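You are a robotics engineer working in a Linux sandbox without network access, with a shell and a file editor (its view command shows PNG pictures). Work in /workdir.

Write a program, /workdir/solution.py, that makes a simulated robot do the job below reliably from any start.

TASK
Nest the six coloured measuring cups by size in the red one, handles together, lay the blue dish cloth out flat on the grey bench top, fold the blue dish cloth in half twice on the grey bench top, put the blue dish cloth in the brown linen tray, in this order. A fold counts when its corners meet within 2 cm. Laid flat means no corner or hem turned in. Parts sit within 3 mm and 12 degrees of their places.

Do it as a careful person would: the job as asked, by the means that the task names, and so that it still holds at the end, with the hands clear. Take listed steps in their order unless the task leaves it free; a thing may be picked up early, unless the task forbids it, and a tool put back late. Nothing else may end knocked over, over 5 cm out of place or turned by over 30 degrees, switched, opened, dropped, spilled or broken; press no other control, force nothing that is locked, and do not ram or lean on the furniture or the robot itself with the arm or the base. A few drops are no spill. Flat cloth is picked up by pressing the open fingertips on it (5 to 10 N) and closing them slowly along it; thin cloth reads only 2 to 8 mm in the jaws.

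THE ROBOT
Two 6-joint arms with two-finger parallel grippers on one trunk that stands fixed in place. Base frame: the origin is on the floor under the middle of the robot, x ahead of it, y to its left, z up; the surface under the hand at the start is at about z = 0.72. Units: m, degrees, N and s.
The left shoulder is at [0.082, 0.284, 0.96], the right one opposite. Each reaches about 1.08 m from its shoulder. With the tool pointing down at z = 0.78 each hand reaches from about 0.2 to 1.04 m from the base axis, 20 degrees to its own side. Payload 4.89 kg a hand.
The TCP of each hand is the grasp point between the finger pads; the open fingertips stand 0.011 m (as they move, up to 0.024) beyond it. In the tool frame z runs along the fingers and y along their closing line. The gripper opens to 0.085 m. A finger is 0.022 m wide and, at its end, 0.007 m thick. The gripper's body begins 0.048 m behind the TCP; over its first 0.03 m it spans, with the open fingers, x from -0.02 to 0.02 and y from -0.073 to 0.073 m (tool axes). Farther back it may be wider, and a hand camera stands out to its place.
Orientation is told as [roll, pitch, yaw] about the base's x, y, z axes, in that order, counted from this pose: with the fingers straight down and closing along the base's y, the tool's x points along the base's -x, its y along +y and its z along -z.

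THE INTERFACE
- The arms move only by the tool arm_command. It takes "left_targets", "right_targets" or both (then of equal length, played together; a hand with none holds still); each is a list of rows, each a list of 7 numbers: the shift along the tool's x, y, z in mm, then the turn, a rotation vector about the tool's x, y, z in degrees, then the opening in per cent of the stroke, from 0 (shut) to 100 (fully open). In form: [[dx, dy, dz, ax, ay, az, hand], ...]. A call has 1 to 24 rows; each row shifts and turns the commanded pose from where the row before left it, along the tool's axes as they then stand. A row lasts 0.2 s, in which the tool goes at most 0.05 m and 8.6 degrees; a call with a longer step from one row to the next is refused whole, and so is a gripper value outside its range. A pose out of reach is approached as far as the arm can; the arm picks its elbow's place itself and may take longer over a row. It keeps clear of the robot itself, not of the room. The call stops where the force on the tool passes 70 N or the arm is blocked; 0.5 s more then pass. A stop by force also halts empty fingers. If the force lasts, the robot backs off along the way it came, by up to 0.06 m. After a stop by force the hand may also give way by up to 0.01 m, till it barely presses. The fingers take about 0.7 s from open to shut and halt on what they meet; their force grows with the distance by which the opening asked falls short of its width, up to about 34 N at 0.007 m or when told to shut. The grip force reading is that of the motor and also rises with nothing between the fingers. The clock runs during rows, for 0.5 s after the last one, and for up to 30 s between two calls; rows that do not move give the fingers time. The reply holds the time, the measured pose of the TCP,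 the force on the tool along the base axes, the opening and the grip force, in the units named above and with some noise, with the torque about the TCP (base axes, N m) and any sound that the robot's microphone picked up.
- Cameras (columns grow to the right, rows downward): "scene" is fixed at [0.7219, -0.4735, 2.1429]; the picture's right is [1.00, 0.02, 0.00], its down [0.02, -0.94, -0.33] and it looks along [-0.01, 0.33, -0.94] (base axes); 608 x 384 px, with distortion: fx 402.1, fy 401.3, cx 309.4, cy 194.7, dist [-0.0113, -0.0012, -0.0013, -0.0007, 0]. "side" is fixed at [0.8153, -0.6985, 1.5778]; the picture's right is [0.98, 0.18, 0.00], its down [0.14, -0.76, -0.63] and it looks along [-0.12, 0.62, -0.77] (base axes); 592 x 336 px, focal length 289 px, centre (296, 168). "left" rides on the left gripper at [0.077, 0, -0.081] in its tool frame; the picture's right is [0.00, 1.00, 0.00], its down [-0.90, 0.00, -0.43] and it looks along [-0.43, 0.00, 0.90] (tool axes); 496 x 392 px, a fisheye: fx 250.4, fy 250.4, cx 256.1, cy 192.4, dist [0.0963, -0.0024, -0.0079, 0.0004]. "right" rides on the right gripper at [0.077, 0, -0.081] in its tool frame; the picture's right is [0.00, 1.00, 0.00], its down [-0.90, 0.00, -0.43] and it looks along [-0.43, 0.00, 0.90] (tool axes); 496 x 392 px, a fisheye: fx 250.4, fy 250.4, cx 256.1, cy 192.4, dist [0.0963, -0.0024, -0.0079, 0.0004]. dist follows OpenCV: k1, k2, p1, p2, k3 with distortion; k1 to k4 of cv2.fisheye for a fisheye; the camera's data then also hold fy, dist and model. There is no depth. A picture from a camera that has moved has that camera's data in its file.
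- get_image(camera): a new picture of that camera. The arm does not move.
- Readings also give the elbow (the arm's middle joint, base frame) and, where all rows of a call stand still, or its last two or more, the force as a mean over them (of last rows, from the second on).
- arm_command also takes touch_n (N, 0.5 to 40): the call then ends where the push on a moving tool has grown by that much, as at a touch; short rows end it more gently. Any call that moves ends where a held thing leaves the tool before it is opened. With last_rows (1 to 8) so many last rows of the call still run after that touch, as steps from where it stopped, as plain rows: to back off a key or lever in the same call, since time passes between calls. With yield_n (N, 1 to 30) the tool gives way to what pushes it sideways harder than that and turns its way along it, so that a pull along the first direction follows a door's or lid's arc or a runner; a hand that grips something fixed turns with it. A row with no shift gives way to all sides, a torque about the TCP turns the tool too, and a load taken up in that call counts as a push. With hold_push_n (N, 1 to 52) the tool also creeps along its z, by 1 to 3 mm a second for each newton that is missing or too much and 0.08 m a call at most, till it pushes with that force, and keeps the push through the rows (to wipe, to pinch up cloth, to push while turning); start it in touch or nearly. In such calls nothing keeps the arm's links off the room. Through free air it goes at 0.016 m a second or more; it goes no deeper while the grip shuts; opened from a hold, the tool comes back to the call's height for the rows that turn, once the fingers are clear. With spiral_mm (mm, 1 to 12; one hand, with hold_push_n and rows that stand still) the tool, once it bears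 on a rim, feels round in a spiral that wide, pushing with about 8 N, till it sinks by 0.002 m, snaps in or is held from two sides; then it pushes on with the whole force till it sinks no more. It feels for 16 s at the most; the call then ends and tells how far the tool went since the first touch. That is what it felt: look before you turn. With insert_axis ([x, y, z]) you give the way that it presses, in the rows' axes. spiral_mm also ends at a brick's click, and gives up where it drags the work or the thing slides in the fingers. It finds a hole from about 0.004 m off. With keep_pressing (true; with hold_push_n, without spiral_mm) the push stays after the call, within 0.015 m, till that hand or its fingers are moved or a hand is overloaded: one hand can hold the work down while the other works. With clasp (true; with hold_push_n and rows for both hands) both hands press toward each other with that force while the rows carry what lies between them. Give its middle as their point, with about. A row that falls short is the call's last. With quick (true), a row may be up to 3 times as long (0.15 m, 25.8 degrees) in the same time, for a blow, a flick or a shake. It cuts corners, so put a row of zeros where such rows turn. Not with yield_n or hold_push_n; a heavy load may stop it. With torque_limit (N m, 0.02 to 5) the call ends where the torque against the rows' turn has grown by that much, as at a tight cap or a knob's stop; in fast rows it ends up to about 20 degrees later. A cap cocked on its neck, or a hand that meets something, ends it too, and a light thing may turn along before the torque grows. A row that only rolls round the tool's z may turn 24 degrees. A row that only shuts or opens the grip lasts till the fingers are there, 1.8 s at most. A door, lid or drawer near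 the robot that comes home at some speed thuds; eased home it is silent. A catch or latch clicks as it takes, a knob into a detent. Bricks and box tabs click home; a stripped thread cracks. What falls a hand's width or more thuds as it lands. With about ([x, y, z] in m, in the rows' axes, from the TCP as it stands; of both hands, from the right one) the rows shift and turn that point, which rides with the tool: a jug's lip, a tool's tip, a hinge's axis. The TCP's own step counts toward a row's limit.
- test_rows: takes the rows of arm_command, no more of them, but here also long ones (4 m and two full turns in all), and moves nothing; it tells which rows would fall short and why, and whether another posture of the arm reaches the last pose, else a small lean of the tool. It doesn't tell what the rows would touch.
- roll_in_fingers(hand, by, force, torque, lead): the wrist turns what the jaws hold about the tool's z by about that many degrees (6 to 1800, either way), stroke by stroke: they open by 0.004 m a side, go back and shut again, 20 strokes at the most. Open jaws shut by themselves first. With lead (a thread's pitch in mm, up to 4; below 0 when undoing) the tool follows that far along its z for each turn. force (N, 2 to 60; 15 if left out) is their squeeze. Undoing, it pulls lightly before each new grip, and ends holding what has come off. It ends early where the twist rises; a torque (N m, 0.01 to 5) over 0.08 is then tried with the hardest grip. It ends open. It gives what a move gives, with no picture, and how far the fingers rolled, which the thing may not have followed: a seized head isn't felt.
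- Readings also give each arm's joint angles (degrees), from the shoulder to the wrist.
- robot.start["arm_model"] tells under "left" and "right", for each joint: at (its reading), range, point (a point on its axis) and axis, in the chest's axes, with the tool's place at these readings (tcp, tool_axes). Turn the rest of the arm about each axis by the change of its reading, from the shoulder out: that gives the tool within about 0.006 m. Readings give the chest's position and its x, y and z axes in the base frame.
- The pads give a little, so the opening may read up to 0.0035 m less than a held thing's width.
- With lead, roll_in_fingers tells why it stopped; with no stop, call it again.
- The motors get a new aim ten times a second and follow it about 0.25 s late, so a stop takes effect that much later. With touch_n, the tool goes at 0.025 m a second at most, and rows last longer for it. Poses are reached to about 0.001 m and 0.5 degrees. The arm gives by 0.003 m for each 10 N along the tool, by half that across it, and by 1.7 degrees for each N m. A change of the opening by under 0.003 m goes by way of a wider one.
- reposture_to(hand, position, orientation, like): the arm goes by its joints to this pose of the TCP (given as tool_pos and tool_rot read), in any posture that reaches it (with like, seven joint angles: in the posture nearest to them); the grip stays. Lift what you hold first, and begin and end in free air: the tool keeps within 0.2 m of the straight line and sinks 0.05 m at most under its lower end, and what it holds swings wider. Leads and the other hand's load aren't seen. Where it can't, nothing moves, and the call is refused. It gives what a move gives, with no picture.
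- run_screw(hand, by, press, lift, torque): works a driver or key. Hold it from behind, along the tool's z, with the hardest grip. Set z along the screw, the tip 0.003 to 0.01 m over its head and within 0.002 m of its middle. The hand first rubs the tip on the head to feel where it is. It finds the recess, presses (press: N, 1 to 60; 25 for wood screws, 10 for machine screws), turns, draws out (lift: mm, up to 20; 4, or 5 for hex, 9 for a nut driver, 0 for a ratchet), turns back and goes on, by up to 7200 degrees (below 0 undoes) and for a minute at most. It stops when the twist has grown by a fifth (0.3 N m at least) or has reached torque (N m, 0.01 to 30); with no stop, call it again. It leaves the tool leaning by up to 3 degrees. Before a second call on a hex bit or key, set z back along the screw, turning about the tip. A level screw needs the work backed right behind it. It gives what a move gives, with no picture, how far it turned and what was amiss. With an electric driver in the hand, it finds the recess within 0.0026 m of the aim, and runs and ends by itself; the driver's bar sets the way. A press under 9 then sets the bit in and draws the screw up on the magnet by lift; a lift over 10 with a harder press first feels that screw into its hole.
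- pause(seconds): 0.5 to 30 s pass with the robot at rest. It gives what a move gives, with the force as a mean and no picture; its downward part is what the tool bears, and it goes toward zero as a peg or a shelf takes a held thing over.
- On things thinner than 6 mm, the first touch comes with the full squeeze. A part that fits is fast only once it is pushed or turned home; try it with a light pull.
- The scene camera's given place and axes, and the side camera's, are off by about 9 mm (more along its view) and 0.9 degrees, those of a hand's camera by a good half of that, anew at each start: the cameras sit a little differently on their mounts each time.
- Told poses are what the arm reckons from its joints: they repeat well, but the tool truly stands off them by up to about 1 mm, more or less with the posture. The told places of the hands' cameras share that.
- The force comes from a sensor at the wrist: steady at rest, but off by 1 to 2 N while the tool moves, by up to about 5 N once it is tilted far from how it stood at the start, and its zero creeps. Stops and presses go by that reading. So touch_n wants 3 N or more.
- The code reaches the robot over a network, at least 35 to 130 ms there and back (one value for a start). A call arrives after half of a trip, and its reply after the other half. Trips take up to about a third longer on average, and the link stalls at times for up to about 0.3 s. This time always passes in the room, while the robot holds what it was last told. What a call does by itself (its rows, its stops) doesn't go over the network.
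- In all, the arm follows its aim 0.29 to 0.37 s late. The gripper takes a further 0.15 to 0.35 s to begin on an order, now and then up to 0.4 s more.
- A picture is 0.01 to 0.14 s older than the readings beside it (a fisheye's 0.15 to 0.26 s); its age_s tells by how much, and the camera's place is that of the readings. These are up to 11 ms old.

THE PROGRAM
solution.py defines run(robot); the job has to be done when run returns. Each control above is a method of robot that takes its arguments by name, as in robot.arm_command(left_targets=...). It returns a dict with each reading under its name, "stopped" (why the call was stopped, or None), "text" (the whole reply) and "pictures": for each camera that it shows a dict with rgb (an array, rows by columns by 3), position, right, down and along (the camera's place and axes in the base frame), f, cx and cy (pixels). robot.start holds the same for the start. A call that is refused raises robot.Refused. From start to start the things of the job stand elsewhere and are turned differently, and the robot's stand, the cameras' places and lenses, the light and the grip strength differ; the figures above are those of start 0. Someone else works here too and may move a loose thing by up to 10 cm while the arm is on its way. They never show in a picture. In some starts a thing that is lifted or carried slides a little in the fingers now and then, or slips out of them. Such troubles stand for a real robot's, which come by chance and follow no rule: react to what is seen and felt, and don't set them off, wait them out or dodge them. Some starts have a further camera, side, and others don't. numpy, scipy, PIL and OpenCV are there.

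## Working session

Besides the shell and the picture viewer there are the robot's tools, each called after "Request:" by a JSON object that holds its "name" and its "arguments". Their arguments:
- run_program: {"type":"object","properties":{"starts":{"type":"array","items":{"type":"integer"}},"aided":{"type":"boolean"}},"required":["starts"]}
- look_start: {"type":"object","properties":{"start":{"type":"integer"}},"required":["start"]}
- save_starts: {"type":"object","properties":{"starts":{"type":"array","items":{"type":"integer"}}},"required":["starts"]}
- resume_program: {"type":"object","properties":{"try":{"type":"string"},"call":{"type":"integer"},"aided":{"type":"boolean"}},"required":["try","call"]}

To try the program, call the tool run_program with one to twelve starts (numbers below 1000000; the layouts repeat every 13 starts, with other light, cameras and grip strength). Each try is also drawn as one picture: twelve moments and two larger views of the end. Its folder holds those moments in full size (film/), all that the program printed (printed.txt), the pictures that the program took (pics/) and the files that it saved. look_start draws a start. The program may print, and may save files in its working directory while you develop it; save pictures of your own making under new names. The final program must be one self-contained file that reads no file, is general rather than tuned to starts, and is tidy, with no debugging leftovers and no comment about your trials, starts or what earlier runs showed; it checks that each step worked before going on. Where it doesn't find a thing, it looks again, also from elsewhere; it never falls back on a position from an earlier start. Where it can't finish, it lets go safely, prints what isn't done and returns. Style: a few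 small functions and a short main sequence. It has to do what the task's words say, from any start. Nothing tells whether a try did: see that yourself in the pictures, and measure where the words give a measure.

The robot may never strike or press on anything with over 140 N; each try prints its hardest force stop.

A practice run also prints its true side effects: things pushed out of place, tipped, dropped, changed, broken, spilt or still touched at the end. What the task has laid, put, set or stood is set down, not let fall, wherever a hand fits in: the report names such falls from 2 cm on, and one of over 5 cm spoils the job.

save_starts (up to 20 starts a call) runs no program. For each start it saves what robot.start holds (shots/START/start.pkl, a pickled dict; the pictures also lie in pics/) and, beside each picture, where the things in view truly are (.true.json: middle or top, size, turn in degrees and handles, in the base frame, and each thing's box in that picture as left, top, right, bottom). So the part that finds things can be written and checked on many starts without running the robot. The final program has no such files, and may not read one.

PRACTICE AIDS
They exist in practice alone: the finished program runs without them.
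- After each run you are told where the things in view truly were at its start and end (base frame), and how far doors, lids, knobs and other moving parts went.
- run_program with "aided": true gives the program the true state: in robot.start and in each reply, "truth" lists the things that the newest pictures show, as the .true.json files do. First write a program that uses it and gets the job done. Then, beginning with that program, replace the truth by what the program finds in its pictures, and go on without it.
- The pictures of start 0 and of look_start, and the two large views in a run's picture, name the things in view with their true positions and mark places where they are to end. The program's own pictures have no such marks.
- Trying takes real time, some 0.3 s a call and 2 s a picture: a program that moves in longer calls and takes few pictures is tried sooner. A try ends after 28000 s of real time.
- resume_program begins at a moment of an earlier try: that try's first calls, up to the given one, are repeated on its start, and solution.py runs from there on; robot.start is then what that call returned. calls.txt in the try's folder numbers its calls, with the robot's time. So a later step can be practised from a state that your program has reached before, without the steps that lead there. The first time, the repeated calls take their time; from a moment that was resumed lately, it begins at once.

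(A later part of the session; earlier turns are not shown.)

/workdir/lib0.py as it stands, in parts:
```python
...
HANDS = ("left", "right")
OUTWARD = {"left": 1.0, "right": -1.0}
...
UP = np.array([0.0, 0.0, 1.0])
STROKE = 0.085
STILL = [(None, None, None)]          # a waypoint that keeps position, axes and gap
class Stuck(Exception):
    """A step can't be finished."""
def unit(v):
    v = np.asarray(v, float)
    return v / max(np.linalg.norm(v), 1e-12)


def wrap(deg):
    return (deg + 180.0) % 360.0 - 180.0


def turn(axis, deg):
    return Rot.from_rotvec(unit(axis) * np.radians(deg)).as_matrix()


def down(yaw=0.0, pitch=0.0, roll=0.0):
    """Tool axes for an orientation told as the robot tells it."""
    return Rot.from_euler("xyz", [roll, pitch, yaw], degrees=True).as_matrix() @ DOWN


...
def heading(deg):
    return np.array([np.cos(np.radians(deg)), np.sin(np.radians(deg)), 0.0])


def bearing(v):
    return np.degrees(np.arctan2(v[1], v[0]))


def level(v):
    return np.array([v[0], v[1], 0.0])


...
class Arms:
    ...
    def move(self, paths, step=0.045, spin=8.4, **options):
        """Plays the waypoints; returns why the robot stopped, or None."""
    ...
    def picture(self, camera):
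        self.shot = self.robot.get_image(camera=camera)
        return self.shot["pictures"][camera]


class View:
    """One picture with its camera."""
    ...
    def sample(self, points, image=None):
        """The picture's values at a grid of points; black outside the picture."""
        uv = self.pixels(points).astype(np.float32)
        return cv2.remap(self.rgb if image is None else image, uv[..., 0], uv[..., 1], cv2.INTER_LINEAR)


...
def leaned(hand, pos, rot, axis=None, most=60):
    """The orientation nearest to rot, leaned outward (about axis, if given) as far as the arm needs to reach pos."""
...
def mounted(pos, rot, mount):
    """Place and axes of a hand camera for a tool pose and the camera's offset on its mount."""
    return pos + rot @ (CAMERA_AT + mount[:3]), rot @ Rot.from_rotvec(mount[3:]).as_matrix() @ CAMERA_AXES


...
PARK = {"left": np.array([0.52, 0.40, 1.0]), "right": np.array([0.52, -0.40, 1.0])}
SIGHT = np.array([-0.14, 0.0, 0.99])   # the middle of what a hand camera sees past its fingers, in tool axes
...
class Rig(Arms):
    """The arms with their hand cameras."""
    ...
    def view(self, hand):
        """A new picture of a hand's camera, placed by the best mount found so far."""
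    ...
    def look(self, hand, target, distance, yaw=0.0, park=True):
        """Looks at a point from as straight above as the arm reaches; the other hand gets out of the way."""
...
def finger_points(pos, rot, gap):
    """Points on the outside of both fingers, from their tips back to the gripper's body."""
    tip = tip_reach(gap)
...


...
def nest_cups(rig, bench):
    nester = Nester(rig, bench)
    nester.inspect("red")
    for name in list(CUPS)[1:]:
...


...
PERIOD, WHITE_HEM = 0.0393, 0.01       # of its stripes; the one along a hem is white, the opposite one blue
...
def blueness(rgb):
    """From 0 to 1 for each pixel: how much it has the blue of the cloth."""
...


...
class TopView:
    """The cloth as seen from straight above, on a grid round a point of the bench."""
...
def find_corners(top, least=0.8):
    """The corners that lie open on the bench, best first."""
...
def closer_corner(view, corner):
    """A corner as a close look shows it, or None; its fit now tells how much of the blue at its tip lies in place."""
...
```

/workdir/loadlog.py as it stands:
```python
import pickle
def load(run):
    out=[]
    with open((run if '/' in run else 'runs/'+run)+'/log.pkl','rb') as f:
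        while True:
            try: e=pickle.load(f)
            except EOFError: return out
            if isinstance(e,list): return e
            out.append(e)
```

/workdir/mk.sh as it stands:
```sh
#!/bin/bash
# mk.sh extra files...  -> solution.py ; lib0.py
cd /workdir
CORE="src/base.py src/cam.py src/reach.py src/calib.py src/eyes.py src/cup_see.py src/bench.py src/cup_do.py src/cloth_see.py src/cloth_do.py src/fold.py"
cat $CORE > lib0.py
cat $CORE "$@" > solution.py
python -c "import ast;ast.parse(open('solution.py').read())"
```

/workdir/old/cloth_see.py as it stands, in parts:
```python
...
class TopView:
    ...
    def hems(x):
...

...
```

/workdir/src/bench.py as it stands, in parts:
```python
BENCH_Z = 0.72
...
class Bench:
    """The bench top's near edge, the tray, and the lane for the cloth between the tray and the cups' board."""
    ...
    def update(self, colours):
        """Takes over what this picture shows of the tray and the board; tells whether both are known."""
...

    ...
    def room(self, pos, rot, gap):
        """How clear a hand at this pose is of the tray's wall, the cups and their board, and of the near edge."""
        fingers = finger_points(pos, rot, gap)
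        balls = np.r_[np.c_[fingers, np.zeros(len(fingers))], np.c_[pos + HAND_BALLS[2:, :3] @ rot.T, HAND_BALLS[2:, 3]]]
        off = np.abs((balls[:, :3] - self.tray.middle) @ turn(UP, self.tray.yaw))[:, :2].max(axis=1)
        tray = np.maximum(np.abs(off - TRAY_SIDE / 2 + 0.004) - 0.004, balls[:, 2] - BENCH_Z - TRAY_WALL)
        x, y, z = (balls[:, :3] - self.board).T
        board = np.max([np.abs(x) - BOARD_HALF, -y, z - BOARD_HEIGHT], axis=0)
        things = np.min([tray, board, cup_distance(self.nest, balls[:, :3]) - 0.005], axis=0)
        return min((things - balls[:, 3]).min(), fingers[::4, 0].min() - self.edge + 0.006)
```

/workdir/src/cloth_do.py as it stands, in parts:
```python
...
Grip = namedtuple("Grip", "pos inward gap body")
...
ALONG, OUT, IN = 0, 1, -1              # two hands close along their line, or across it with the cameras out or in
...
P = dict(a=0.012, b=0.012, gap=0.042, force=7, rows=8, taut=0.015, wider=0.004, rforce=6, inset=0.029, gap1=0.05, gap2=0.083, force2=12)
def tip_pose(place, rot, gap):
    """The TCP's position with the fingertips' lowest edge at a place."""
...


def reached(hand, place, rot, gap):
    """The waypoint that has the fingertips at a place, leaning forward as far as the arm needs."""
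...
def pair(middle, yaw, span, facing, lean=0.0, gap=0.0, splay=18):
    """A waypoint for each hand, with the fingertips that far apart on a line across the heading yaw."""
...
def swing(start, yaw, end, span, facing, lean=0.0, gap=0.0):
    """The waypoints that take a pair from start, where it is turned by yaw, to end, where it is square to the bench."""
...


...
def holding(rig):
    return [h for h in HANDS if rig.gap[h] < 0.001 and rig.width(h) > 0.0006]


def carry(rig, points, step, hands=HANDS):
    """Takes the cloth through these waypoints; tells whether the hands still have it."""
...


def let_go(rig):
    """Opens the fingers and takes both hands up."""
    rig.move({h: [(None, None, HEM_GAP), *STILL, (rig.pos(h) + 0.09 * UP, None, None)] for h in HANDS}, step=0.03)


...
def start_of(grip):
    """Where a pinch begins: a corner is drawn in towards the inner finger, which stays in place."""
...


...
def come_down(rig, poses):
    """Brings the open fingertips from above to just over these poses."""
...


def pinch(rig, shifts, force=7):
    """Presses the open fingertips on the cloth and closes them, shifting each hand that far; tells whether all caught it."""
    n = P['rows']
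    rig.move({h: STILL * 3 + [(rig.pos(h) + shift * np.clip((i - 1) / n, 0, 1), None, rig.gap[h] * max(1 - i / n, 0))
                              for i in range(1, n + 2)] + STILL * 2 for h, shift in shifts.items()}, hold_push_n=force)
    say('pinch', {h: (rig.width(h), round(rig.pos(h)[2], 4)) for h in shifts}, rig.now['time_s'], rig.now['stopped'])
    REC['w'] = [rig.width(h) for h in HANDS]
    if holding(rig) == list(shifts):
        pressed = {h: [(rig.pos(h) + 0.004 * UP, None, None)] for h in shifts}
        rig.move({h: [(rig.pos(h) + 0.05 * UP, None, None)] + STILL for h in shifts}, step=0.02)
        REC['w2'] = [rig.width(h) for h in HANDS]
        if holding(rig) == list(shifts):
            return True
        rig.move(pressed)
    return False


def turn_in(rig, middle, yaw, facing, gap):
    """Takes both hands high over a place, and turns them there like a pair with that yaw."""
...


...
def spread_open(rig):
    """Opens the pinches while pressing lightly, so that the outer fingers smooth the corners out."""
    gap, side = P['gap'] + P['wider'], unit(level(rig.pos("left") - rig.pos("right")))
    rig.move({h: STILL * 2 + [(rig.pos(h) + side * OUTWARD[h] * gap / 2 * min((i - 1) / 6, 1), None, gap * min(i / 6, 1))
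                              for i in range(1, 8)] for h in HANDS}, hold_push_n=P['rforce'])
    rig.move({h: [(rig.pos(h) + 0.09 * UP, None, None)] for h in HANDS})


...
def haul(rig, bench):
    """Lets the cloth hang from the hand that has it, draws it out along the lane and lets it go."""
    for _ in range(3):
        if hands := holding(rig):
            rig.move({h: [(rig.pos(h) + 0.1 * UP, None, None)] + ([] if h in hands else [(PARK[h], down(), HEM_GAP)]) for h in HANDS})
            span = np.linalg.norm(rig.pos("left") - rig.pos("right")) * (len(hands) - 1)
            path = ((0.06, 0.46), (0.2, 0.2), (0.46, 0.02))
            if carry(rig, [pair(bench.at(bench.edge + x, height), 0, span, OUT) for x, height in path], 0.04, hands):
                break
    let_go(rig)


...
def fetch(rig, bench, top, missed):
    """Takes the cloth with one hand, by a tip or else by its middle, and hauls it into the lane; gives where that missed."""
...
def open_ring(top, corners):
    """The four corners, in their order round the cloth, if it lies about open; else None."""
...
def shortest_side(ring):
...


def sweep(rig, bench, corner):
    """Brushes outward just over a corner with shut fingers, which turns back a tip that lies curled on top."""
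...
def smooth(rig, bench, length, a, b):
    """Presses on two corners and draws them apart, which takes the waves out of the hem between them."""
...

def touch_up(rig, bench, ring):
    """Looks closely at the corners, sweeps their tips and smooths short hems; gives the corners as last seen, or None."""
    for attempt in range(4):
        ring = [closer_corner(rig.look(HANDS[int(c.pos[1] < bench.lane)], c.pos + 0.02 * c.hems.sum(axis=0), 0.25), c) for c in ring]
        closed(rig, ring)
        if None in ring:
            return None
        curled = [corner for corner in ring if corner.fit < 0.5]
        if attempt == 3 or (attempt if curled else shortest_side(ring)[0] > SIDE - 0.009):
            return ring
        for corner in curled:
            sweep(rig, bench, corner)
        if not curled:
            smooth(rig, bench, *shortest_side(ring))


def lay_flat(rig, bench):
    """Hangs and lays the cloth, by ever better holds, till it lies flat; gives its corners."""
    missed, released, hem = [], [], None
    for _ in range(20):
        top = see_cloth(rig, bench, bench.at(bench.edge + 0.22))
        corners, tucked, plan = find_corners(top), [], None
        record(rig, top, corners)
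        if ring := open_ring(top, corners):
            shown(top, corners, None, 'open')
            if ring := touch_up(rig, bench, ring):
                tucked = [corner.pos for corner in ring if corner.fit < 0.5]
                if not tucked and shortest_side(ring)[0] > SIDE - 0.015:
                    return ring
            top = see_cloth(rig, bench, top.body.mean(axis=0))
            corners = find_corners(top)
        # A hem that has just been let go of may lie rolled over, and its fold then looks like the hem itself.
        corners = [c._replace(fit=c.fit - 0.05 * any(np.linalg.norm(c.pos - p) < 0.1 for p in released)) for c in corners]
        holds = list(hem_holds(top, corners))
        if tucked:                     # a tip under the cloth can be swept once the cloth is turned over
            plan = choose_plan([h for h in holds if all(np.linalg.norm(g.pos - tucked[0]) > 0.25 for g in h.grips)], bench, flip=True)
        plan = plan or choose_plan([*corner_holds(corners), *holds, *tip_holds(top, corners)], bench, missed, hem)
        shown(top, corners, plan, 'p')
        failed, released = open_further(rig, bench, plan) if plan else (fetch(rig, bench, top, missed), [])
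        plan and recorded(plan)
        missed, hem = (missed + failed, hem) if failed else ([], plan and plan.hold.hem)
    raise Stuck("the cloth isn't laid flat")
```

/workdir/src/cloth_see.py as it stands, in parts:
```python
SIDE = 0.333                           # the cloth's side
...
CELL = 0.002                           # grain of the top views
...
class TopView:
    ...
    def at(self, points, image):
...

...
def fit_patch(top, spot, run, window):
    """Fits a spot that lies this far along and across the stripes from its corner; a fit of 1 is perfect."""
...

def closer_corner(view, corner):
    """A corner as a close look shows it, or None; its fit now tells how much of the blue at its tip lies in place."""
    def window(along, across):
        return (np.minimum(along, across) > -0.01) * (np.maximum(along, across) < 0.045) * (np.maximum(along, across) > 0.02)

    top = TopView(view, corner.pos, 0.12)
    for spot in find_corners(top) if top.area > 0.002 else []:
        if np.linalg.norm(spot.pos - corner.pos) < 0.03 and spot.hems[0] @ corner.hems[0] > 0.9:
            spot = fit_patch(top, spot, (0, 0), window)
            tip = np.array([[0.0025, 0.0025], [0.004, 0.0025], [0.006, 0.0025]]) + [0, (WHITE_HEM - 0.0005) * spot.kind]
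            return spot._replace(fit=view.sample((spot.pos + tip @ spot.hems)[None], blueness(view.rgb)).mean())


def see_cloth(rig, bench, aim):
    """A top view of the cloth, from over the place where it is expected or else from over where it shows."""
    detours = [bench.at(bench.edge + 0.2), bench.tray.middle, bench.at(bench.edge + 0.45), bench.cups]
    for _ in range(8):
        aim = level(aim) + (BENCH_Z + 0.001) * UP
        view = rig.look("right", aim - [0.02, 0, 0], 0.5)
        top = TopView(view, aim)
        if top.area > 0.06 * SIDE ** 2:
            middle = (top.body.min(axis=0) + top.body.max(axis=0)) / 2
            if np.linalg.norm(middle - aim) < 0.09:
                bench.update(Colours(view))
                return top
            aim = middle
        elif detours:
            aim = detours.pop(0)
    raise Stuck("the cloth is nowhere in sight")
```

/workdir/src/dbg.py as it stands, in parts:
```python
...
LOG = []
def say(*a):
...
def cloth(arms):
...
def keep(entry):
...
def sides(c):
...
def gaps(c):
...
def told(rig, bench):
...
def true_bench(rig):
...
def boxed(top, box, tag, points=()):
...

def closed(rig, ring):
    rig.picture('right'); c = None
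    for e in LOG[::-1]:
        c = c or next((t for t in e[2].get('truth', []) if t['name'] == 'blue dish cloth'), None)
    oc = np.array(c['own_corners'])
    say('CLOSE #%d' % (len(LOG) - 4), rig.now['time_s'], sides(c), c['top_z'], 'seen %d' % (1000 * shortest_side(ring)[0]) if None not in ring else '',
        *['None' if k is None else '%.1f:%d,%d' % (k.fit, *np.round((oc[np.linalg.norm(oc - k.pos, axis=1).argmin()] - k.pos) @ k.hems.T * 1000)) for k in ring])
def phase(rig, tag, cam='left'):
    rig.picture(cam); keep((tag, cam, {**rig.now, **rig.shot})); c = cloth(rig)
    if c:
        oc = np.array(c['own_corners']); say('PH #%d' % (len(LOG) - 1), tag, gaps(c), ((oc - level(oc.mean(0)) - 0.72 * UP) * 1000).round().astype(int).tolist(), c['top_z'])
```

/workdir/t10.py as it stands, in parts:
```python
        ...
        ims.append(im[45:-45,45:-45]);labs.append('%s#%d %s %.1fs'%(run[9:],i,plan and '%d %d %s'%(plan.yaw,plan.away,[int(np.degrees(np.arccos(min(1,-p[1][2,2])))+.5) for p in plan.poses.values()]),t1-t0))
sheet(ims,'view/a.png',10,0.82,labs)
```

```bash
cd /workdir && cat > tipset.py <<'EOF'
"""tipset.py runs.. : collects close looks (view, rough corner, truth) in tips.pkl"""
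import sys,re,pickle
from lib0 import *
from loadlog import load
def view_of(e):
    tag,cam,r=e; v=View(r['pictures'][cam]); ro=r[cam+'_tool_rot']; v.pos,v.axes=mounted(np.array(r[cam+'_tool_pos']),down(ro[2],ro[1],ro[0]),r['mount'][0]); return v,down(ro[2],ro[1],ro[0])
out=[]
for d in sys.argv[1:]:
    L=load(d)
    for i0 in [int(m) for m in re.findall(r'CLOSE #(\d+)',open(d+'/out.txt').read())]:
        for i in range(i0,i0+4):
            v,rot=view_of(L[i])
            c=next(t for e in L[i::-1] for t in e[2].get('truth',[]) if t['name']=='blue dish cloth'); oc=np.array(c['own_corners'])
            aim=v.pos+rot@SIGHT*0.25; k=oc[np.linalg.norm(oc-aim,axis=1).argmin()]
            top=TopView(v,level(k)+0.721*UP,0.12); cs=[s for s in find_corners(top,0.7) if np.linalg.norm(s.pos-k)<0.05]
            out.append(dict(name='%s:%d'%(d.split('start')[-1],i),view=v,true=k,rough=cs[0] if cs else None))
pickle.dump(out,open('tips.pkl','wb')); print(len(out))
EOF
time python tipset.py runs/029_start*
cat > tipshow.py <<'EOF'
import pickle
from lib0 import *
D=pickle.load(open('tips.pkl','rb')); T=[]
for e in D:
    if e['rough'] is None: print(e['name'],'no rough'); continue
    s=closer_corner(e['view'],e['rough'])
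    if s is None: s=e['rough']._replace(fit=-1)
    off=(e['true']-s.pos)@s.hems.T*1000; z=(e['true'][2]-0.72)*1000
    if np.linalg.norm(off)>6.5 or s.fit<0.75:
        a,b=np.meshgrid(*[np.arange(-0.012,0.048,0.0004)]*2)
        im=e['view'].sample(s.pos+a[...,None]*s.hems[0]+b[...,None]*s.hems[1])[:,:,::-1].astype(np.float32); im=np.clip(im*230/np.percentile(im,97),0,255).astype(np.uint8)
        cv2.circle(im,(30,30),1,(0,255,0),-1); cv2.circle(im,tuple(int(x) for x in off*2.5+30),2,(0,0,255),-1)
        cv2.putText(im,'%s f%.1f z%d'%(e['name'],s.fit,z),(1,10),0,0.38,(0,0,0),1); T.append((np.linalg.norm(off),np.pad(im,((0,1),(0,1),(0,0)))))
T=[t for _,t in sorted(T,key=lambda t:t[0])]; print(len(T))
while len(T)%12: T.append(T[0]*0)
cv2.imwrite('view/a.png',np.vstack([np.hstack(T[i:i+12]) for i in range(0,len(T),12)]))
EOF
python tipshow.py
```

```text
200
52
real	0m28.245s
user	0m27.605s
sys	0m0.552s
```

View /workdir/view/a.png

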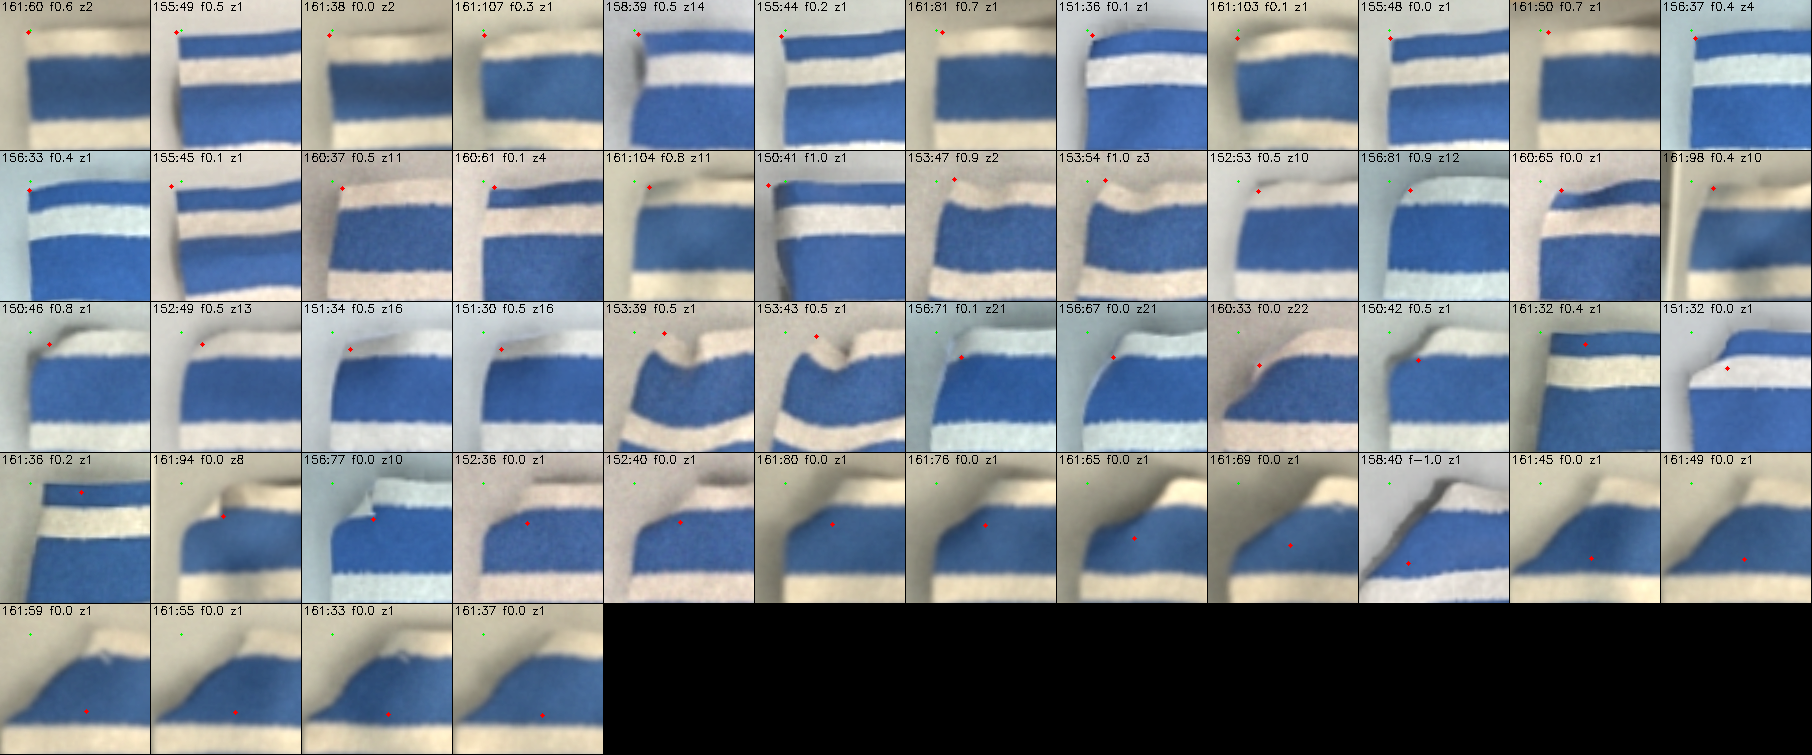

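```bash
cd /workdir && cat > tiptest.py <<'EOF'
import pickle
from lib0 import *
D=pickle.load(open('tips.pkl','rb')); R=[]
for e in D:
    s=closer_corner(e['view'],e['rough']) or e['rough']
    off=(e['true']-s.pos)@s.hems.T*1000; z=(e['true'][2]-0.72)*1000
    a,b=np.meshgrid(*[np.arange(-0.006,0.03,0.0005)]*2)
    blue=e['view'].sample(s.pos+a[...,None]*s.hems[0]+(b[...,None]+WHITE_HEM*s.kind)*s.hems[1],blueness(e['view'].rgb))
    notch=np.min(np.where(blue>0.6,a+b,0.06))*1000
    R.append((notch,np.linalg.norm(off),z,s.kind,s.fit,e['name']))
R.sort()
print(np.round([r[0] for r in R if r[1]<5],1)[::6])
for r in R:
    if r[0]>3.5 or r[1]>6.5: print('notch %.1f off %.0f z %.0f kind %d fit %.1f %s'%r, end=' | ')
EOF
python tiptest.py; echo; grep -h CLOSE runs/029_start*/out.txt | sed 's/[][,]//g' | awk '$9=="seen"{m=$4; for(i=5;i<=7;i++) if($i<m) m=$i; printf "%s/%s(%d) ", $10, m, ($8-0.72)*1000}'
```

```text
[0.  0.5 1.  1.  1.5 1.5 1.5 1.5 1.5 1.5 2.  2.  2.  2.5 2.5 2.5 2.5 3.
 3.  3.5 3.5 4.  4.  4.5 4.5 4.5 6.5]
notch 1.0 off 7 z 1 kind 0 fit 1.0 150:41 | notch 2.5 off 7 z 3 kind 1 fit 1.0 153:54 | notch 3.5 off 1 z 1 kind 0 fit 1.0 157:52 | notch 3.5 off 2 z 2 kind 0 fit 1.0 160:35 | notch 3.5 off 2 z 1 kind 0 fit 0.5 155:49 | notch 3.5 off 2 z 2 kind 0 fit 1.0 160:39 | notch 3.5 off 2 z 1 kind 1 fit 1.0 152:41 | notch 3.5 off 2 z 1 kind 1 fit 1.0 152:37 | notch 3.5 off 2 z 1 kind 0 fit 1.0 153:44 | notch 3.5 off 2 z 1 kind 0 fit 0.8 154:38 | notch 3.5 off 2 z 1 kind 1 fit 0.3 161:107 | notch 3.5 off 3 z 1 kind 0 fit 1.0 160:62 | notch 3.5 off 3 z 1 kind 1 fit 1.0 155:32 | notch 3.5 off 3 z 11 kind 1 fit 1.0 159:33 | notch 3.5 off 4 z 1 kind 1 fit 0.9 161:77 | notch 3.5 off 5 z 1 kind 0 fit 0.1 155:45 | notch 3.5 off 5 z 10 kind 1 fit 1.0 158:49 | notch 3.5 off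 6 z 14 kind 1 fit 0.9 155:29 | notch 3.5 off 7 z 2 kind 1 fit 0.9 153:47 | notch 4.0 off 3 z 1 kind 0 fit 1.0 153:55 | notch 4.0 off 3 z 1 kind 0 fit 0.2 155:44 | notch 4.0 off 3 z 1 kind 1 fit 0.9 159:36 | notch 4.0 off 3 z 5 kind 1 fit 0.9 157:53 | notch 4.0 off 3 z 1 kind 0 fit 0.8 153:59 | notch 4.0 off 4 z 1 kind 0 fit 0.8 153:48 | notch 4.0 off 5 z 1 kind 1 fit 0.9 161:46 | notch 4.0 off 5 z 13 kind 1 fit 0.9 155:43 | notch 4.0 off 9 z 12 kind 1 fit 0.9 156:81 | notch 4.5 off 1 z 1 kind 0 fit 0.8 155:31 | notch 4.5 off 2 z 1 kind 0 fit 0.9 161:96 | notch 4.5 off 2 z 1 kind 0 fit 1.0 161:92 | notch 4.5 off 2 z 2 kind 1 fit 0.0 161:38 | notch 4.5 off 3 z 1 kind 0 fit 0.9 156:38 | notch 4.5 off 3 z 5 kind 0 fit 0.9 153:41 | notch 4.5 off 3 z 1 kind 1 fit 0.7 161:81 | notch 4.5 off 3 z 1 kind 0 fit 0.9 156:34 | notch 4.5 off 3 z 1 kind 1 fit 0.1 161:103 | notch 4.5 off 3 z 1 kind 1 fit 0.9 155:50 | notch 4.5 off 3 z 1 kind 1 fit 0.9 155:46 | notch 4.5 off 4 z 1 kind 1 fit 0.7 161:50 | notch 4.5 off 4 z 4 kind 0 fit 1.0 153:45 | notch 4.5 off 4 z 5 kind 0 fit 0.9 153:60 | notch 4.5 off 4 z 4 kind 0 fit 0.9 153:49 | notch 4.5 off 4 z 1 kind 0 fit 0.4 156:33 | notch 4.5 off 4 z 1 kind 1 fit 0.9 160:64 | notch 4.5 off 4 z 1 kind 1 fit 0.9 160:68 | notch 4.5 off 5 z 13 kind 1 fit 0.9 155:47 | notch 4.5 off 7 z 11 kind 1 fit 0.8 161:104 | notch 5.0 off 1 z 1 kind 0 fit 0.9 150:45 | notch 5.0 off 3 z 9 kind 0 fit 0.8 160:72 | notch 5.0 off 3 z 4 kind 0 fit 0.9 153:56 | notch 5.0 off 6 z 11 kind 1 fit 0.8 161:108 | notch 5.0 off 10 z 1 kind 1 fit 0.8 150:46 | notch 5.5 off 12 z 1 kind 1 fit 0.5 153:39 | notch 6.0 off 5 z 11 kind 1 fit 0.5 160:37 | notch 6.0 off 13 z 1 kind 1 fit 0.5 153:43 | notch 6.5 off 3 z 1 kind 0 fit 0.0 155:48 | notch 6.5 off 4 z 4 kind 0 fit 0.4 156:37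 | notch 6.5 off 9 z 10 kind 1 fit 0.5 152:53 | notch 6.5 off 10 z 13 kind 1 fit 0.5 152:49 | notch 6.5 off 10 z 16 kind 1 fit 0.5 151:34 | notch 6.5 off 10 z 16 kind 1 fit 0.5 151:30 | notch 6.5 off 16 z 1 kind 1 fit 0.5 150:42 | notch 6.5 off 19 z 1 kind 0 fit 0.4 161:32 | notch 7.0 off 3 z 14 kind 0 fit 0.5 158:39 | notch 7.0 off 9 z 10 kind 1 fit 0.4 161:98 | notch 7.0 off 21 z 1 kind 0 fit 0.2 161:36 | notch 7.5 off 3 z 1 kind 0 fit 0.1 151:36 | notch 7.5 off 5 z 4 kind 0 fit 0.1 160:61 | notch 9.0 off 14 z 21 kind 1 fit 0.1 156:71 | notch 9.0 off 22 z 10 kind 1 fit 0.0 156:77 | notch 11.0 off 24 z 1 kind 1 fit 0.0 152:36 | notch 11.5 off 22 z 8 kind 1 fit 0.0 161:94 | notch 12.0 off 24 z 1 kind 1 fit 0.0 152:40 | notch 12.0 off 25 z 1 kind 1 fit 0.0 161:80 | notch 13.0 off 9 z 1 kind 0 fit 0.0 160:65 | notch 13.0 off 15 z 21 kind 1 fit 0.0 156:67 | notch 13.0 off 29 z 1 kind 1 fit 0.0 161:65 | notch 13.5 off 26 z 1 kind 1 fit 0.0 161:76 | notch 15.0 off 39 z 1 kind 1 fit 0.0 161:33 | notch 15.5 off 40 z 1 kind 1 fit 0.0 161:37 | notch 15.5 off 38 z 1 kind 1 fit 0.0 161:55 | notch 16.0 off 36 z 1 kind 1 fit 0.0 161:45 | notch 16.5 off 33 z 1 kind 1 fit 0.8 158:40 | notch 17.0 off 33 z 1 kind 1 fit 0.0 161:69 | notch 17.0 off 37 z 1 kind 1 fit 0.0 161:49 | notch 17.0 off 38 z 1 kind 1 fit 0.0 161:59 | notch 17.0 off 16 z 22 kind 1 fit 0.0 160:33 | notch 18.0 off 21 z 1 kind 0 fit 0.0 151:32 | 
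314/319(16) 329/326(11) 331/315(16) 329/324(16) 330/330(8) 324/312(9) 324/312(10) 328/326(13) 328/327(10) 322/308(15) 319/308(12) 324/314(13) 323/312(13) 326/326(7) 331/331(9) 330/324(14) 324/322(13) 326/323(13) 331/332(7) 315/313(16) 315/311(14) 330/328(7) 318/317(21) 333/319(10) 332/324(12) 325/330(7) 324/323(11) 331/330(11) 332/329(11) 329/320(22) 329/328(11) 332/330(9) 329/326(10) 328/329(9) 318/293(17) 322/298(8) 325/302(8) 333/312(9) 329/313(10) 318/308(13) 324/320(12) 326/321(11) 323/322(11) 
```

```bash
cd /workdir && cp src/fold.py old/fold_v1.py && python - <<'EOF'
import re
p='src/cloth_see.py'; s=open(p).read()
a=s.index('def closer_corner'); b=s.index('def see_cloth')
s=s[:a]+'''def closer_corner(view, corner):
    """A corner as a close look shows it, and how deep a notch there is in the blue at its tip."""
    def window(along, across):
        return (np.minimum(along, across) > -0.01) * (np.maximum(along, across) < 0.045) * (np.maximum(along, across) > 0.02)

    top = TopView(view, corner.pos, 0.12)
    for spot in find_corners(top, 0.72) if top.area > 0.002 else []:
        if np.linalg.norm(spot.pos - corner.pos) < 0.03 and spot.hems[0] @ corner.hems[0] > 0.9:
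            spot = fit_patch(top, spot, (0, 0), window)
            offsets = np.stack(np.meshgrid(*[np.arange(-0.006, 0.03, 0.0005)] * 2), -1)
            blue = view.sample(spot.pos + (offsets + [0, WHITE_HEM * spot.kind]) @ spot.hems, blueness(view.rgb))
            return spot, offsets.sum(axis=2).min(where=blue > 0.6, initial=0.03)
    return corner, 0.03


'''+s[b:]
open(p,'w').write(s)

p='src/bench.py'; s=open(p).read()
s=s.replace('''        """How clear a hand at this pose is of the tray's wall, the cups and their board, and of the near edge."""
        fingers = finger_points(pos, rot, gap)''','''        """How clear a hand that closes at this pose is of the tray's wall, the cups and their board, and of the near edge."""
        fingers = np.vstack([finger_points(pos, rot, opening) for opening in np.linspace(0, gap, 6)])''')
open(p,'w').write(s)

p='src/cloth_do.py'; s=open(p).read()
s=s.replace('''    return [h for h in HANDS if rig.gap[h] < 0.001 and rig.width(h) > 0.0006]''','''    """The hands that are shut on something as thin as the cloth."""
    return [h for h in HANDS if rig.gap[h] < 0.001 and 0.0006 < rig.width(h) < 0.012]


def shifted(rig, hand, shift):
    """The waypoint that far from where a hand is, leaned as far as the arm needs."""
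    pos = rig.pos(hand) + shift
    return pos, leaned(hand, pos, rig.rot(hand)), None''')
s=s.replace('''*STILL, (rig.pos(h) + 0.09 * UP, None, None)] for h in HANDS}, step=0.03)''','''*STILL, shifted(rig, h, 0.09 * UP)] for h in HANDS}, step=0.03)''')
s=s.replace('''        rig.move({h: [(rig.pos(h) + 0.05 * UP, None, None)] + STILL for h in shifts}, step=0.02)''','''        rig.move({h: [shifted(rig, h, 0.05 * UP)] + STILL for h in shifts}, step=0.02)''')
s=s.replace('''    rig.move({h: [(rig.pos(h) + 0.09 * UP, None, None)] for h in HANDS})''','''    rig.move({h: [shifted(rig, h, 0.09 * UP)] for h in HANDS})''')
s=s.replace('''{h: [(rig.pos(h) + 0.1 * UP, None, None)] + ([] if''','''{h: [shifted(rig, h, 0.1 * UP)] + ([] if''')
a=s.index('def touch_up'); b=s.index('def lay_flat')
s=s[:a]+'''def touch_up(rig, bench, ring):
    """Looks closely at the corners, sweeps curled tips and smooths short hems; gives the corners and the tucked ones."""
    swept, smoothed = [], 0
    while True:
        looks = [closer_corner(rig.look(HANDS[int(c.pos[1] < bench.lane)], c.pos + 0.02 * c.hems.sum(axis=0), 0.25), c) for c in ring]
        ring = [corner for corner, _ in looks]
        closed(rig, looks)
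        curled = [i for i, (_, notch) in enumerate(looks) if notch > 0.0052 and i not in swept]
        tucked = [corner.pos for corner, notch in looks if notch > 0.0082]
        if not curled and (tucked or smoothed == 3 or shortest_side(ring)[0] > SIDE - 0.009):
            return ring, tucked
        for i in curled:
            sweep(rig, bench, ring[i])
            swept.append(i)
        if not curled:
            smooth(rig, bench, *shortest_side(ring))
            smoothed += 1


'''+s[b:]
s=s.replace('''            if ring := touch_up(rig, bench, ring):
                tucked = [corner.pos for corner in ring if corner.fit < 0.5]
                if not tucked and shortest_side(ring)[0] > SIDE - 0.015:
                    return ring
''','''            ring, tucked = touch_up(rig, bench, ring)
            if not tucked and shortest_side(ring)[0] > SIDE - 0.012:
                return ring
''')
open(p,'w').write(s)

p='src/dbg.py'; s=open(p).read()
a=s.index('def closed'); b=s.index('def phase')
s=s[:a]+'''def closed(rig, looks):
    c = None; ring = [k for k, _ in looks]
    for e in LOG[::-1]:
        c = c or next((t for t in e[2].get('truth', []) if t['name'] == 'blue dish cloth'), None)
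    if not c: return
    oc = np.array(c['own_corners'])
    say('CLOSE #%d' % (len(LOG) - 4), rig.now['time_s'], sides(c), c['top_z'], 'seen %d' % (1000 * shortest_side(ring)[0]),
        *['%.1f:%d' % (n * 1000, 1000 * np.linalg.norm((oc - k.pos)[:, :2], axis=1).min()) for k, n in looks])
'''+'''ORDER = [0, 1, 2, 3]
def true_corners():
    for e in LOG[::-1]:
        for t in e[2].get('truth', []):
            if t['name'] == 'blue dish cloth': return np.array(t['own_corners']), t
def set_order(ring):
    if not LOG or true_corners() is None: return
    oc, c = true_corners(); near, far = np.argsort(oc[:, 0]).reshape(2, 2)
    near = near[np.argsort(oc[near, 1])]; far = far[np.argsort(oc[far, 1])]
    ORDER[:] = [near[1], far[1], far[0], near[0]]
    say('FLAT', sides(c), c['top_z'], 'err', np.round([(k.pos - oc[np.linalg.norm(oc - k.pos, axis=1).argmin()])[:2] * 1000 for k in ring]).astype(int).tolist())
def phase(rig, tag, yaw=0.0, cam=None):
    """Layers L1..L4 along the heading yaw (u), across it (v), and up."""
    if cam: rig.picture(cam); keep((tag, cam, {**rig.now, **rig.shot}))
    if true_corners() is None: return
    oc, c = true_corners(); oc = oc[ORDER]; w = [round(rig.width(h) * 1000, 1) for h in HANDS]
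    if tag.endswith('1'):
        r = (np.array([oc[0] - oc[1], oc[3] - oc[2]]) @ turn(UP, yaw) * 1000).round().astype(int); worst = np.linalg.norm(r, axis=1).max()
    else:
        r = ((oc - level(oc.mean(0)) - 0.72 * UP) @ turn(UP, yaw) * 1000).round().astype(int); worst = gaps(c)[-1]
    say('PH #%d' % (len(LOG) - 1), '%-6s' % tag, ' '.join('%4d %4d %3d |' % tuple(v) for v in r), '%d' % worst, w, c['top_z'], rig.now['time_s'])
'''
open(p,'w').write(s)
EOF
cat > src/fold.py <<'EOF'


Box = namedtuple("Box", "middle yaw depth width filled")
LEAN = 35                              # of the hands while they draw a folded cloth along


def outline_box(top, near=0.0):
    """The least rectangle round the cloth: its depth lies along the heading yaw, which is within 45 degrees of near."""
    yaw = near + wrap(4 * (cv2.minAreaRect(top.body[:, :2].astype(np.float32))[2] - near)) / 4
    spots = top.body @ turn(UP, yaw)
    low, high = np.percentile(spots, [0.1, 99.9], axis=0)
    depth, width, _ = high - low + CELL
    return Box(turn(UP, yaw) @ (low + high) / 2, yaw, depth, width, top.area / (depth * width))


def slip_out(rig, back):
    """Opens the leaning hands with their lower fingers kept in place, and draws them back from the crease, then up."""
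    paths = {}
    for h in holding(rig):
        opened = 0.02 * rig.rot(h)[:, 1] * np.sign(rig.rot(h)[2, 1])
        paths[h] = [(rig.pos(h) + opened, None, 0.04), *STILL * 2, shifted(rig, h, opened + back),
                    shifted(rig, h, opened + 1.2 * back + 0.09 * UP)]
    rig.move(paths, step=0.01)


def fold(rig, bench, middle, yaw, span, gap, facing, force, tag):
    """Pinches the cloth on its middle line, lets both halves hang and draws them up over the bench's edge."""
    turn_in(rig, middle, yaw, facing, gap)
    come_down(rig, pair(middle, yaw, span, facing, gap=gap))
    edge, crease = bench.edge, max(bench.edge + 0.19, 0.66)
    path = [(edge - 0.035, 0.07, 0), (edge + 0.04, 0.04, -20), (edge + 0.09, 0.02, -LEAN), *[(crease, 0.014, -LEAN)] * 2]
    if not pinch(rig, {h: np.zeros(3) for h in HANDS}, force):
        let_go(rig)
    elif (carry(rig, swing(middle + 0.17 * UP, yaw, bench.at(edge - 0.035, 0.18), span, facing), 0.025)
          and not phase(rig, 'hang' + tag, 180, 'left')
          and carry(rig, [pair(bench.at(x, height), 0, span, facing, lean) for x, height, lean in path], 0.03)):
        phase(rig, 'laid' + tag, 180, 'left')
        slip_out(rig, 0.06 * heading(0))
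    else:
        haul(rig, bench)
    top = see_cloth(rig, bench, bench.at(crease - 0.07))
    phase(rig, 'fold' + tag, 180)
    return top


def fold_twice(rig, bench, ring):
    """Folds the flat cloth in half and in half again; gives its outline's box, or None if a fold is off."""
    set_order(ring)
    middles = [(a.pos + b.pos) / 2 for a, b in zip(ring, ring[1:] + ring)]
    right, *_, left = sorted(middles, key=lambda point: point[1])
    yaw = bearing(left - right) - 90
    top = fold(rig, bench, (left + right) / 2, yaw, 0.262, P['gap1'], IN, 7, '1')
    strip = outline_box(top)
    boxed(top, strip, 'fold1')
    if not (strip.depth < SIDE / 2 + 0.025 and abs(strip.width - SIDE) < 0.025):
        return None
    for h in HANDS:
        rig.look(h, strip.middle + np.array([-strip.depth, OUTWARD[h] * strip.width, 0]) / 2 + [0.02, -OUTWARD[h] * 0.02, 0], 0.25)
    white_hem = unit(sum((corner.kind - 0.5) * corner.pos for corner in ring)) @ heading(yaw + 90)
    middle = strip.middle + (strip.depth / 2 - 0.083) * heading(strip.yaw) + WHITE_HEM / 2 * white_hem * heading(strip.yaw + 90)
    oc = true_corners()[0][ORDER]; line = oc[:2].mean(0) - oc[2:].mean(0)
    say('AIM2 off %.1f yaw %.1f white %.1f' % ((middle - oc.mean(0)) @ unit(level(line)) * 1000, wrap(strip.yaw + 90 - bearing(line)), white_hem))
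    top = fold(rig, bench, middle, strip.yaw + 90, 0.116, P['gap2'], OUT, P['force2'], '2')
    square = outline_box(top)
    boxed(top, square, 'fold2', [middle])
    rig.look("left", square.middle + [-0.065, 0.065, 0], 0.25)
    return square if max(square.depth, square.width) < SIDE / 2 + 0.03 else None


def slide(rig, bench, square, place, by):
    """Presses on the folded cloth with the right hand, turns it that far and slides it along the lane to a place."""
    start = bench.at(max(square.middle[0], bench.edge + 0.14))
    stops = [(start, -by), (start, 0), (bench.at(max(place[0] + start[0], 2 * start[0]) / 2), 0), (place, 0)]
    rig.move({"left": [(PARK["left"], down(), None)]})
    come_down(rig, {"right": reached("right", square.middle + 0.008 * UP, down(-by), STROKE)})
    rig.move({"right": STILL * 5 + [reached("right", point + 0.003 * UP, down(yaw), STROKE) for point, yaw in stops] + STILL},
             step=0.012, spin=6, hold_push_n=5)
    rig.move({"right": [shifted(rig, "right", 0.08 * UP)]})


def put_in_tray(rig, bench, square):
    """Slides the folded cloth up to the tray and tows it in by its crease; gives the top view that follows."""
    way = bench.tray.yaw - 90
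    ahead = heading(way)
    place = level(bench.tray.middle - 0.265 * ahead) + BENCH_Z * UP
    slide(rig, bench, square, place, way - square.yaw + 90 * (P['lead'] == 1))
    top = see_cloth(rig, bench, place)
    square = outline_box(top, way)
    boxed(top, square, 'staged'); say('STAGED', square.middle - place, square.yaw - way)
    frame = way + 180 - 90 * (P['lead'] == 1)
    phase(rig, 'staged', frame)
    bite = P['bite']
    inward = -heading(square.yaw)
    grip = Grip(square.middle + (bite - square.depth / 2) * inward, inward, bite + 0.014, heading(square.yaw + 90))
    rot = turn(heading(square.yaw + 90), P['tilt']) @ down(square.yaw + 90)
    pos = tip_pose(start_of(grip) + 0.004 * UP, rot, grip.gap)
    come_down(rig, {"right": (pos, leaned("right", pos + 0.04 * UP, rot, inward), grip.gap)})
    if pinch(rig, {"right": grip.pos - start_of(grip)}):
        phase(rig, 'taken', frame, 'right')
        rot = turn(heading(way + 90), LEAN) @ down(way + 90)
        end = 0.095 - bite
        path = [(-0.2, 0.072), (-0.06, 0.072), (-0.02, 0.055), (end - 0.015, 0.025), (end, 0.017), (end, 0.017)]
        places = [level(bench.tray.middle) + s * ahead + (BENCH_Z + height) * UP for s, height in path]
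        if carry(rig, [{"right": (tip_pose(point, rot, 0), rot, 0)} for point in places], 0.012, ["right"]):
            phase(rig, 'towed', frame, 'right')
            slip_out(rig, 0.035 * ahead + 0.025 * UP)
    let_go(rig)
    top = see_cloth(rig, bench, bench.tray.middle)
    square = outline_box(top, way)
    boxed(top, square, 'tray'); phase(rig, 'tray', frame); say('INTRAY', (square.middle - bench.tray.middle) @ turn(UP, way), square.yaw - way)
    rig.look("right", square.middle + 0.065 * (heading(frame) + heading(frame - 90)), 0.25)
    return top
EOF
cat > src/expA.py <<'EOF'
TRAYS = [(0.818, -0.374), (0.718, -0.419), (0.749, -0.273), (0.717, -0.298), (0.884, -0.346), (0.832, -0.434), (0.591, -0.346),
         (0.712, -0.358), (0.728, -0.39), (0.648, -0.357), (0.796, -0.427), (0.87, -0.423), (0.727, -0.394)]
_see = see_cloth
def see_cloth(rig, bench, aim):
    if rig.now['time_s'] > LIMIT[0]: raise Stuck('time')
    return _see(rig, bench, aim)
LIMIT = [720]
def run(robot):
    mock = robot.start.get('mock')
    rig = Rig(robot); bench = true_bench(rig) if mock else Bench(rig); told(rig, bench)
    n = int(np.linalg.norm(np.array(TRAYS) - bench.tray.middle[:2], axis=1).argmin())
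    try:
        if not mock: nest_cups(rig, bench)
        say('NESTED', rig.now['time_s'])
        for cycle in range(2):
            P.update(gap1=(0.066, 0.052)[(n // 4 + cycle) % 3 == 2], gap2=(0.083, 0.07)[(n + n // 4 + cycle) % 2])
            P.update([dict(lead=2, bite=0.04, tilt=7), dict(lead=2, bite=0.028, tilt=14), dict(lead=1, bite=0.035, tilt=5), dict(lead=2, bite=0.028, tilt=5)][(n + cycle) % 4])
            ring = lay_flat(rig, bench)
            LIMIT[0] += 200
            say('VARIANT', {k: P[k] for k in ('gap1', 'gap2', 'lead', 'bite', 'tilt')})
            square = fold_twice(rig, bench, ring)
            if mock:
                fold(rig, bench, bench.at(max(bench.edge + 0.19, 0.66) - 0.07), 90, 0.116, P['gap2'], OUT, 12, '2')
                square = Box(bench.at(max(bench.edge + 0.19, 0.66) - 0.07), 0, 0.16, 0.17, 1)
                top = see_cloth(rig, bench, bench.at(0.7)); ring = open_ring(top, find_corners(top))
                sweep(rig, bench, ring[0]); smooth(rig, bench, 0.31, ring[0], ring[1]); fetch(rig, bench, top, [])
            if square: put_in_tray(rig, bench, square)
            LIMIT[0] -= 200
            if mock or rig.now['time_s'] > 500: break
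    except Stuck as e:
        print(e)
EOF
./mk.sh src/dbg.py src/expA.py && for n in 0 5 6 11; do python mock.py $n flat 2>&1 | tail -12 | cut -c1-150; done
```

```text
calls 60 time 166
calls 61 time 176
calls 59 time 166
calls 61 time 173
```

```bash
cd /workdir && sed -i "s/frame = way + 180 - 90 \* (P\['lead'\] == 1)/frame = way + 180 + 90 * (P['lead'] == 1)/" src/fold.py && ./mk.sh src/dbg.py src/expA.py && for n in 2 4 10 12; do python mock.py $n flat 2>&1 | tail -12 | cut -c1-150; done; cut -c1-100 /tmp/mock/out.txt | grep -v '^PH' | tail -22
```

```text
calls 54 time 148
calls 56 time 155
calls 59 time 164
calls 61 time 175
BENCH 0.444 -0.0356 [0.727, -0.394, 0.725] -34.0 [0.644, 0.17, 0.72] ('err', 0.0, [0.0, 0.0, 0.0], n
NESTED 0.0
SEE 0 #0 open t 2.2 area 0.998 [99, 99, 98, 98] ('open', 0.22, [166, 92, 31, 193], 0.79) None
CLOSE #1 12.8 [166, 92, 31, 193] 0.79 seen 331 0.0:176 0.5:198 1.5:124 0.5:201
VARIANT {'gap1': 0.066, 'gap2': 0.07, 'lead': 2, 'bite': 0.04, 'tilt': 7}
FLAT [166, 92, 31, 193] 0.79 err [[-151, -91], [170, -102], [118, 40], [-123, 160]]
pinch {'left': (0.002, np.float64(0.7446)), 'right': (0.002, np.float64(0.7446))} 21.0 None
SEE 1 #7 fold1 t 37.8 area 0.997 [] ('open', 0.22, [31, 79, 92, 166, 193, 223], 0.79) None
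BOX fold1 [0.612, -0.076] yaw 3.0 depth 0.340 width 0.329 filled 0.99 [[0.556, -0.075, 0.721], [0.60
pinch {'left': (0.002, np.float64(0.7449)), 'right': (0.002, np.float64(0.7449))} 50.0 None
smooth 0.31 [0.0, 0.0, 0.0] [0.0, 0.0, 0.0]
pinch {'right': (0.002, np.float64(0.7493))} 108.2 None
FETCH right [0.7503, 0.0739, 0.721] True
SEE 2 #13 staged t 142.2 area 0.982 [] ('open', 0.22, [31, 79, 92, 166, 193, 223], 0.79) None
BOX staged [0.611, -0.075] yaw -87.1 depth 0.329 width 0.338 filled 0.98 [[0.556, -0.075, 0.721], [0
STAGED [-0.2631, 0.1197, 0.001] 37.3709
pinch {'right': (0.002, np.float64(0.7513))} 148.4 None
SEE 3 #18 tray t 172.4 area 0.997 [] ('open', 0.22, [31, 79, 92, 166, 193, 223], 0.79) None
BOX tray [0.612, -0.075] yaw -87.0 depth 0.329 width 0.340 filled 0.99 [[0.556, -0.075, 0.721], [0.6
INTRAY [-0.2167, -0.2821, -0.004] 37.5213
```

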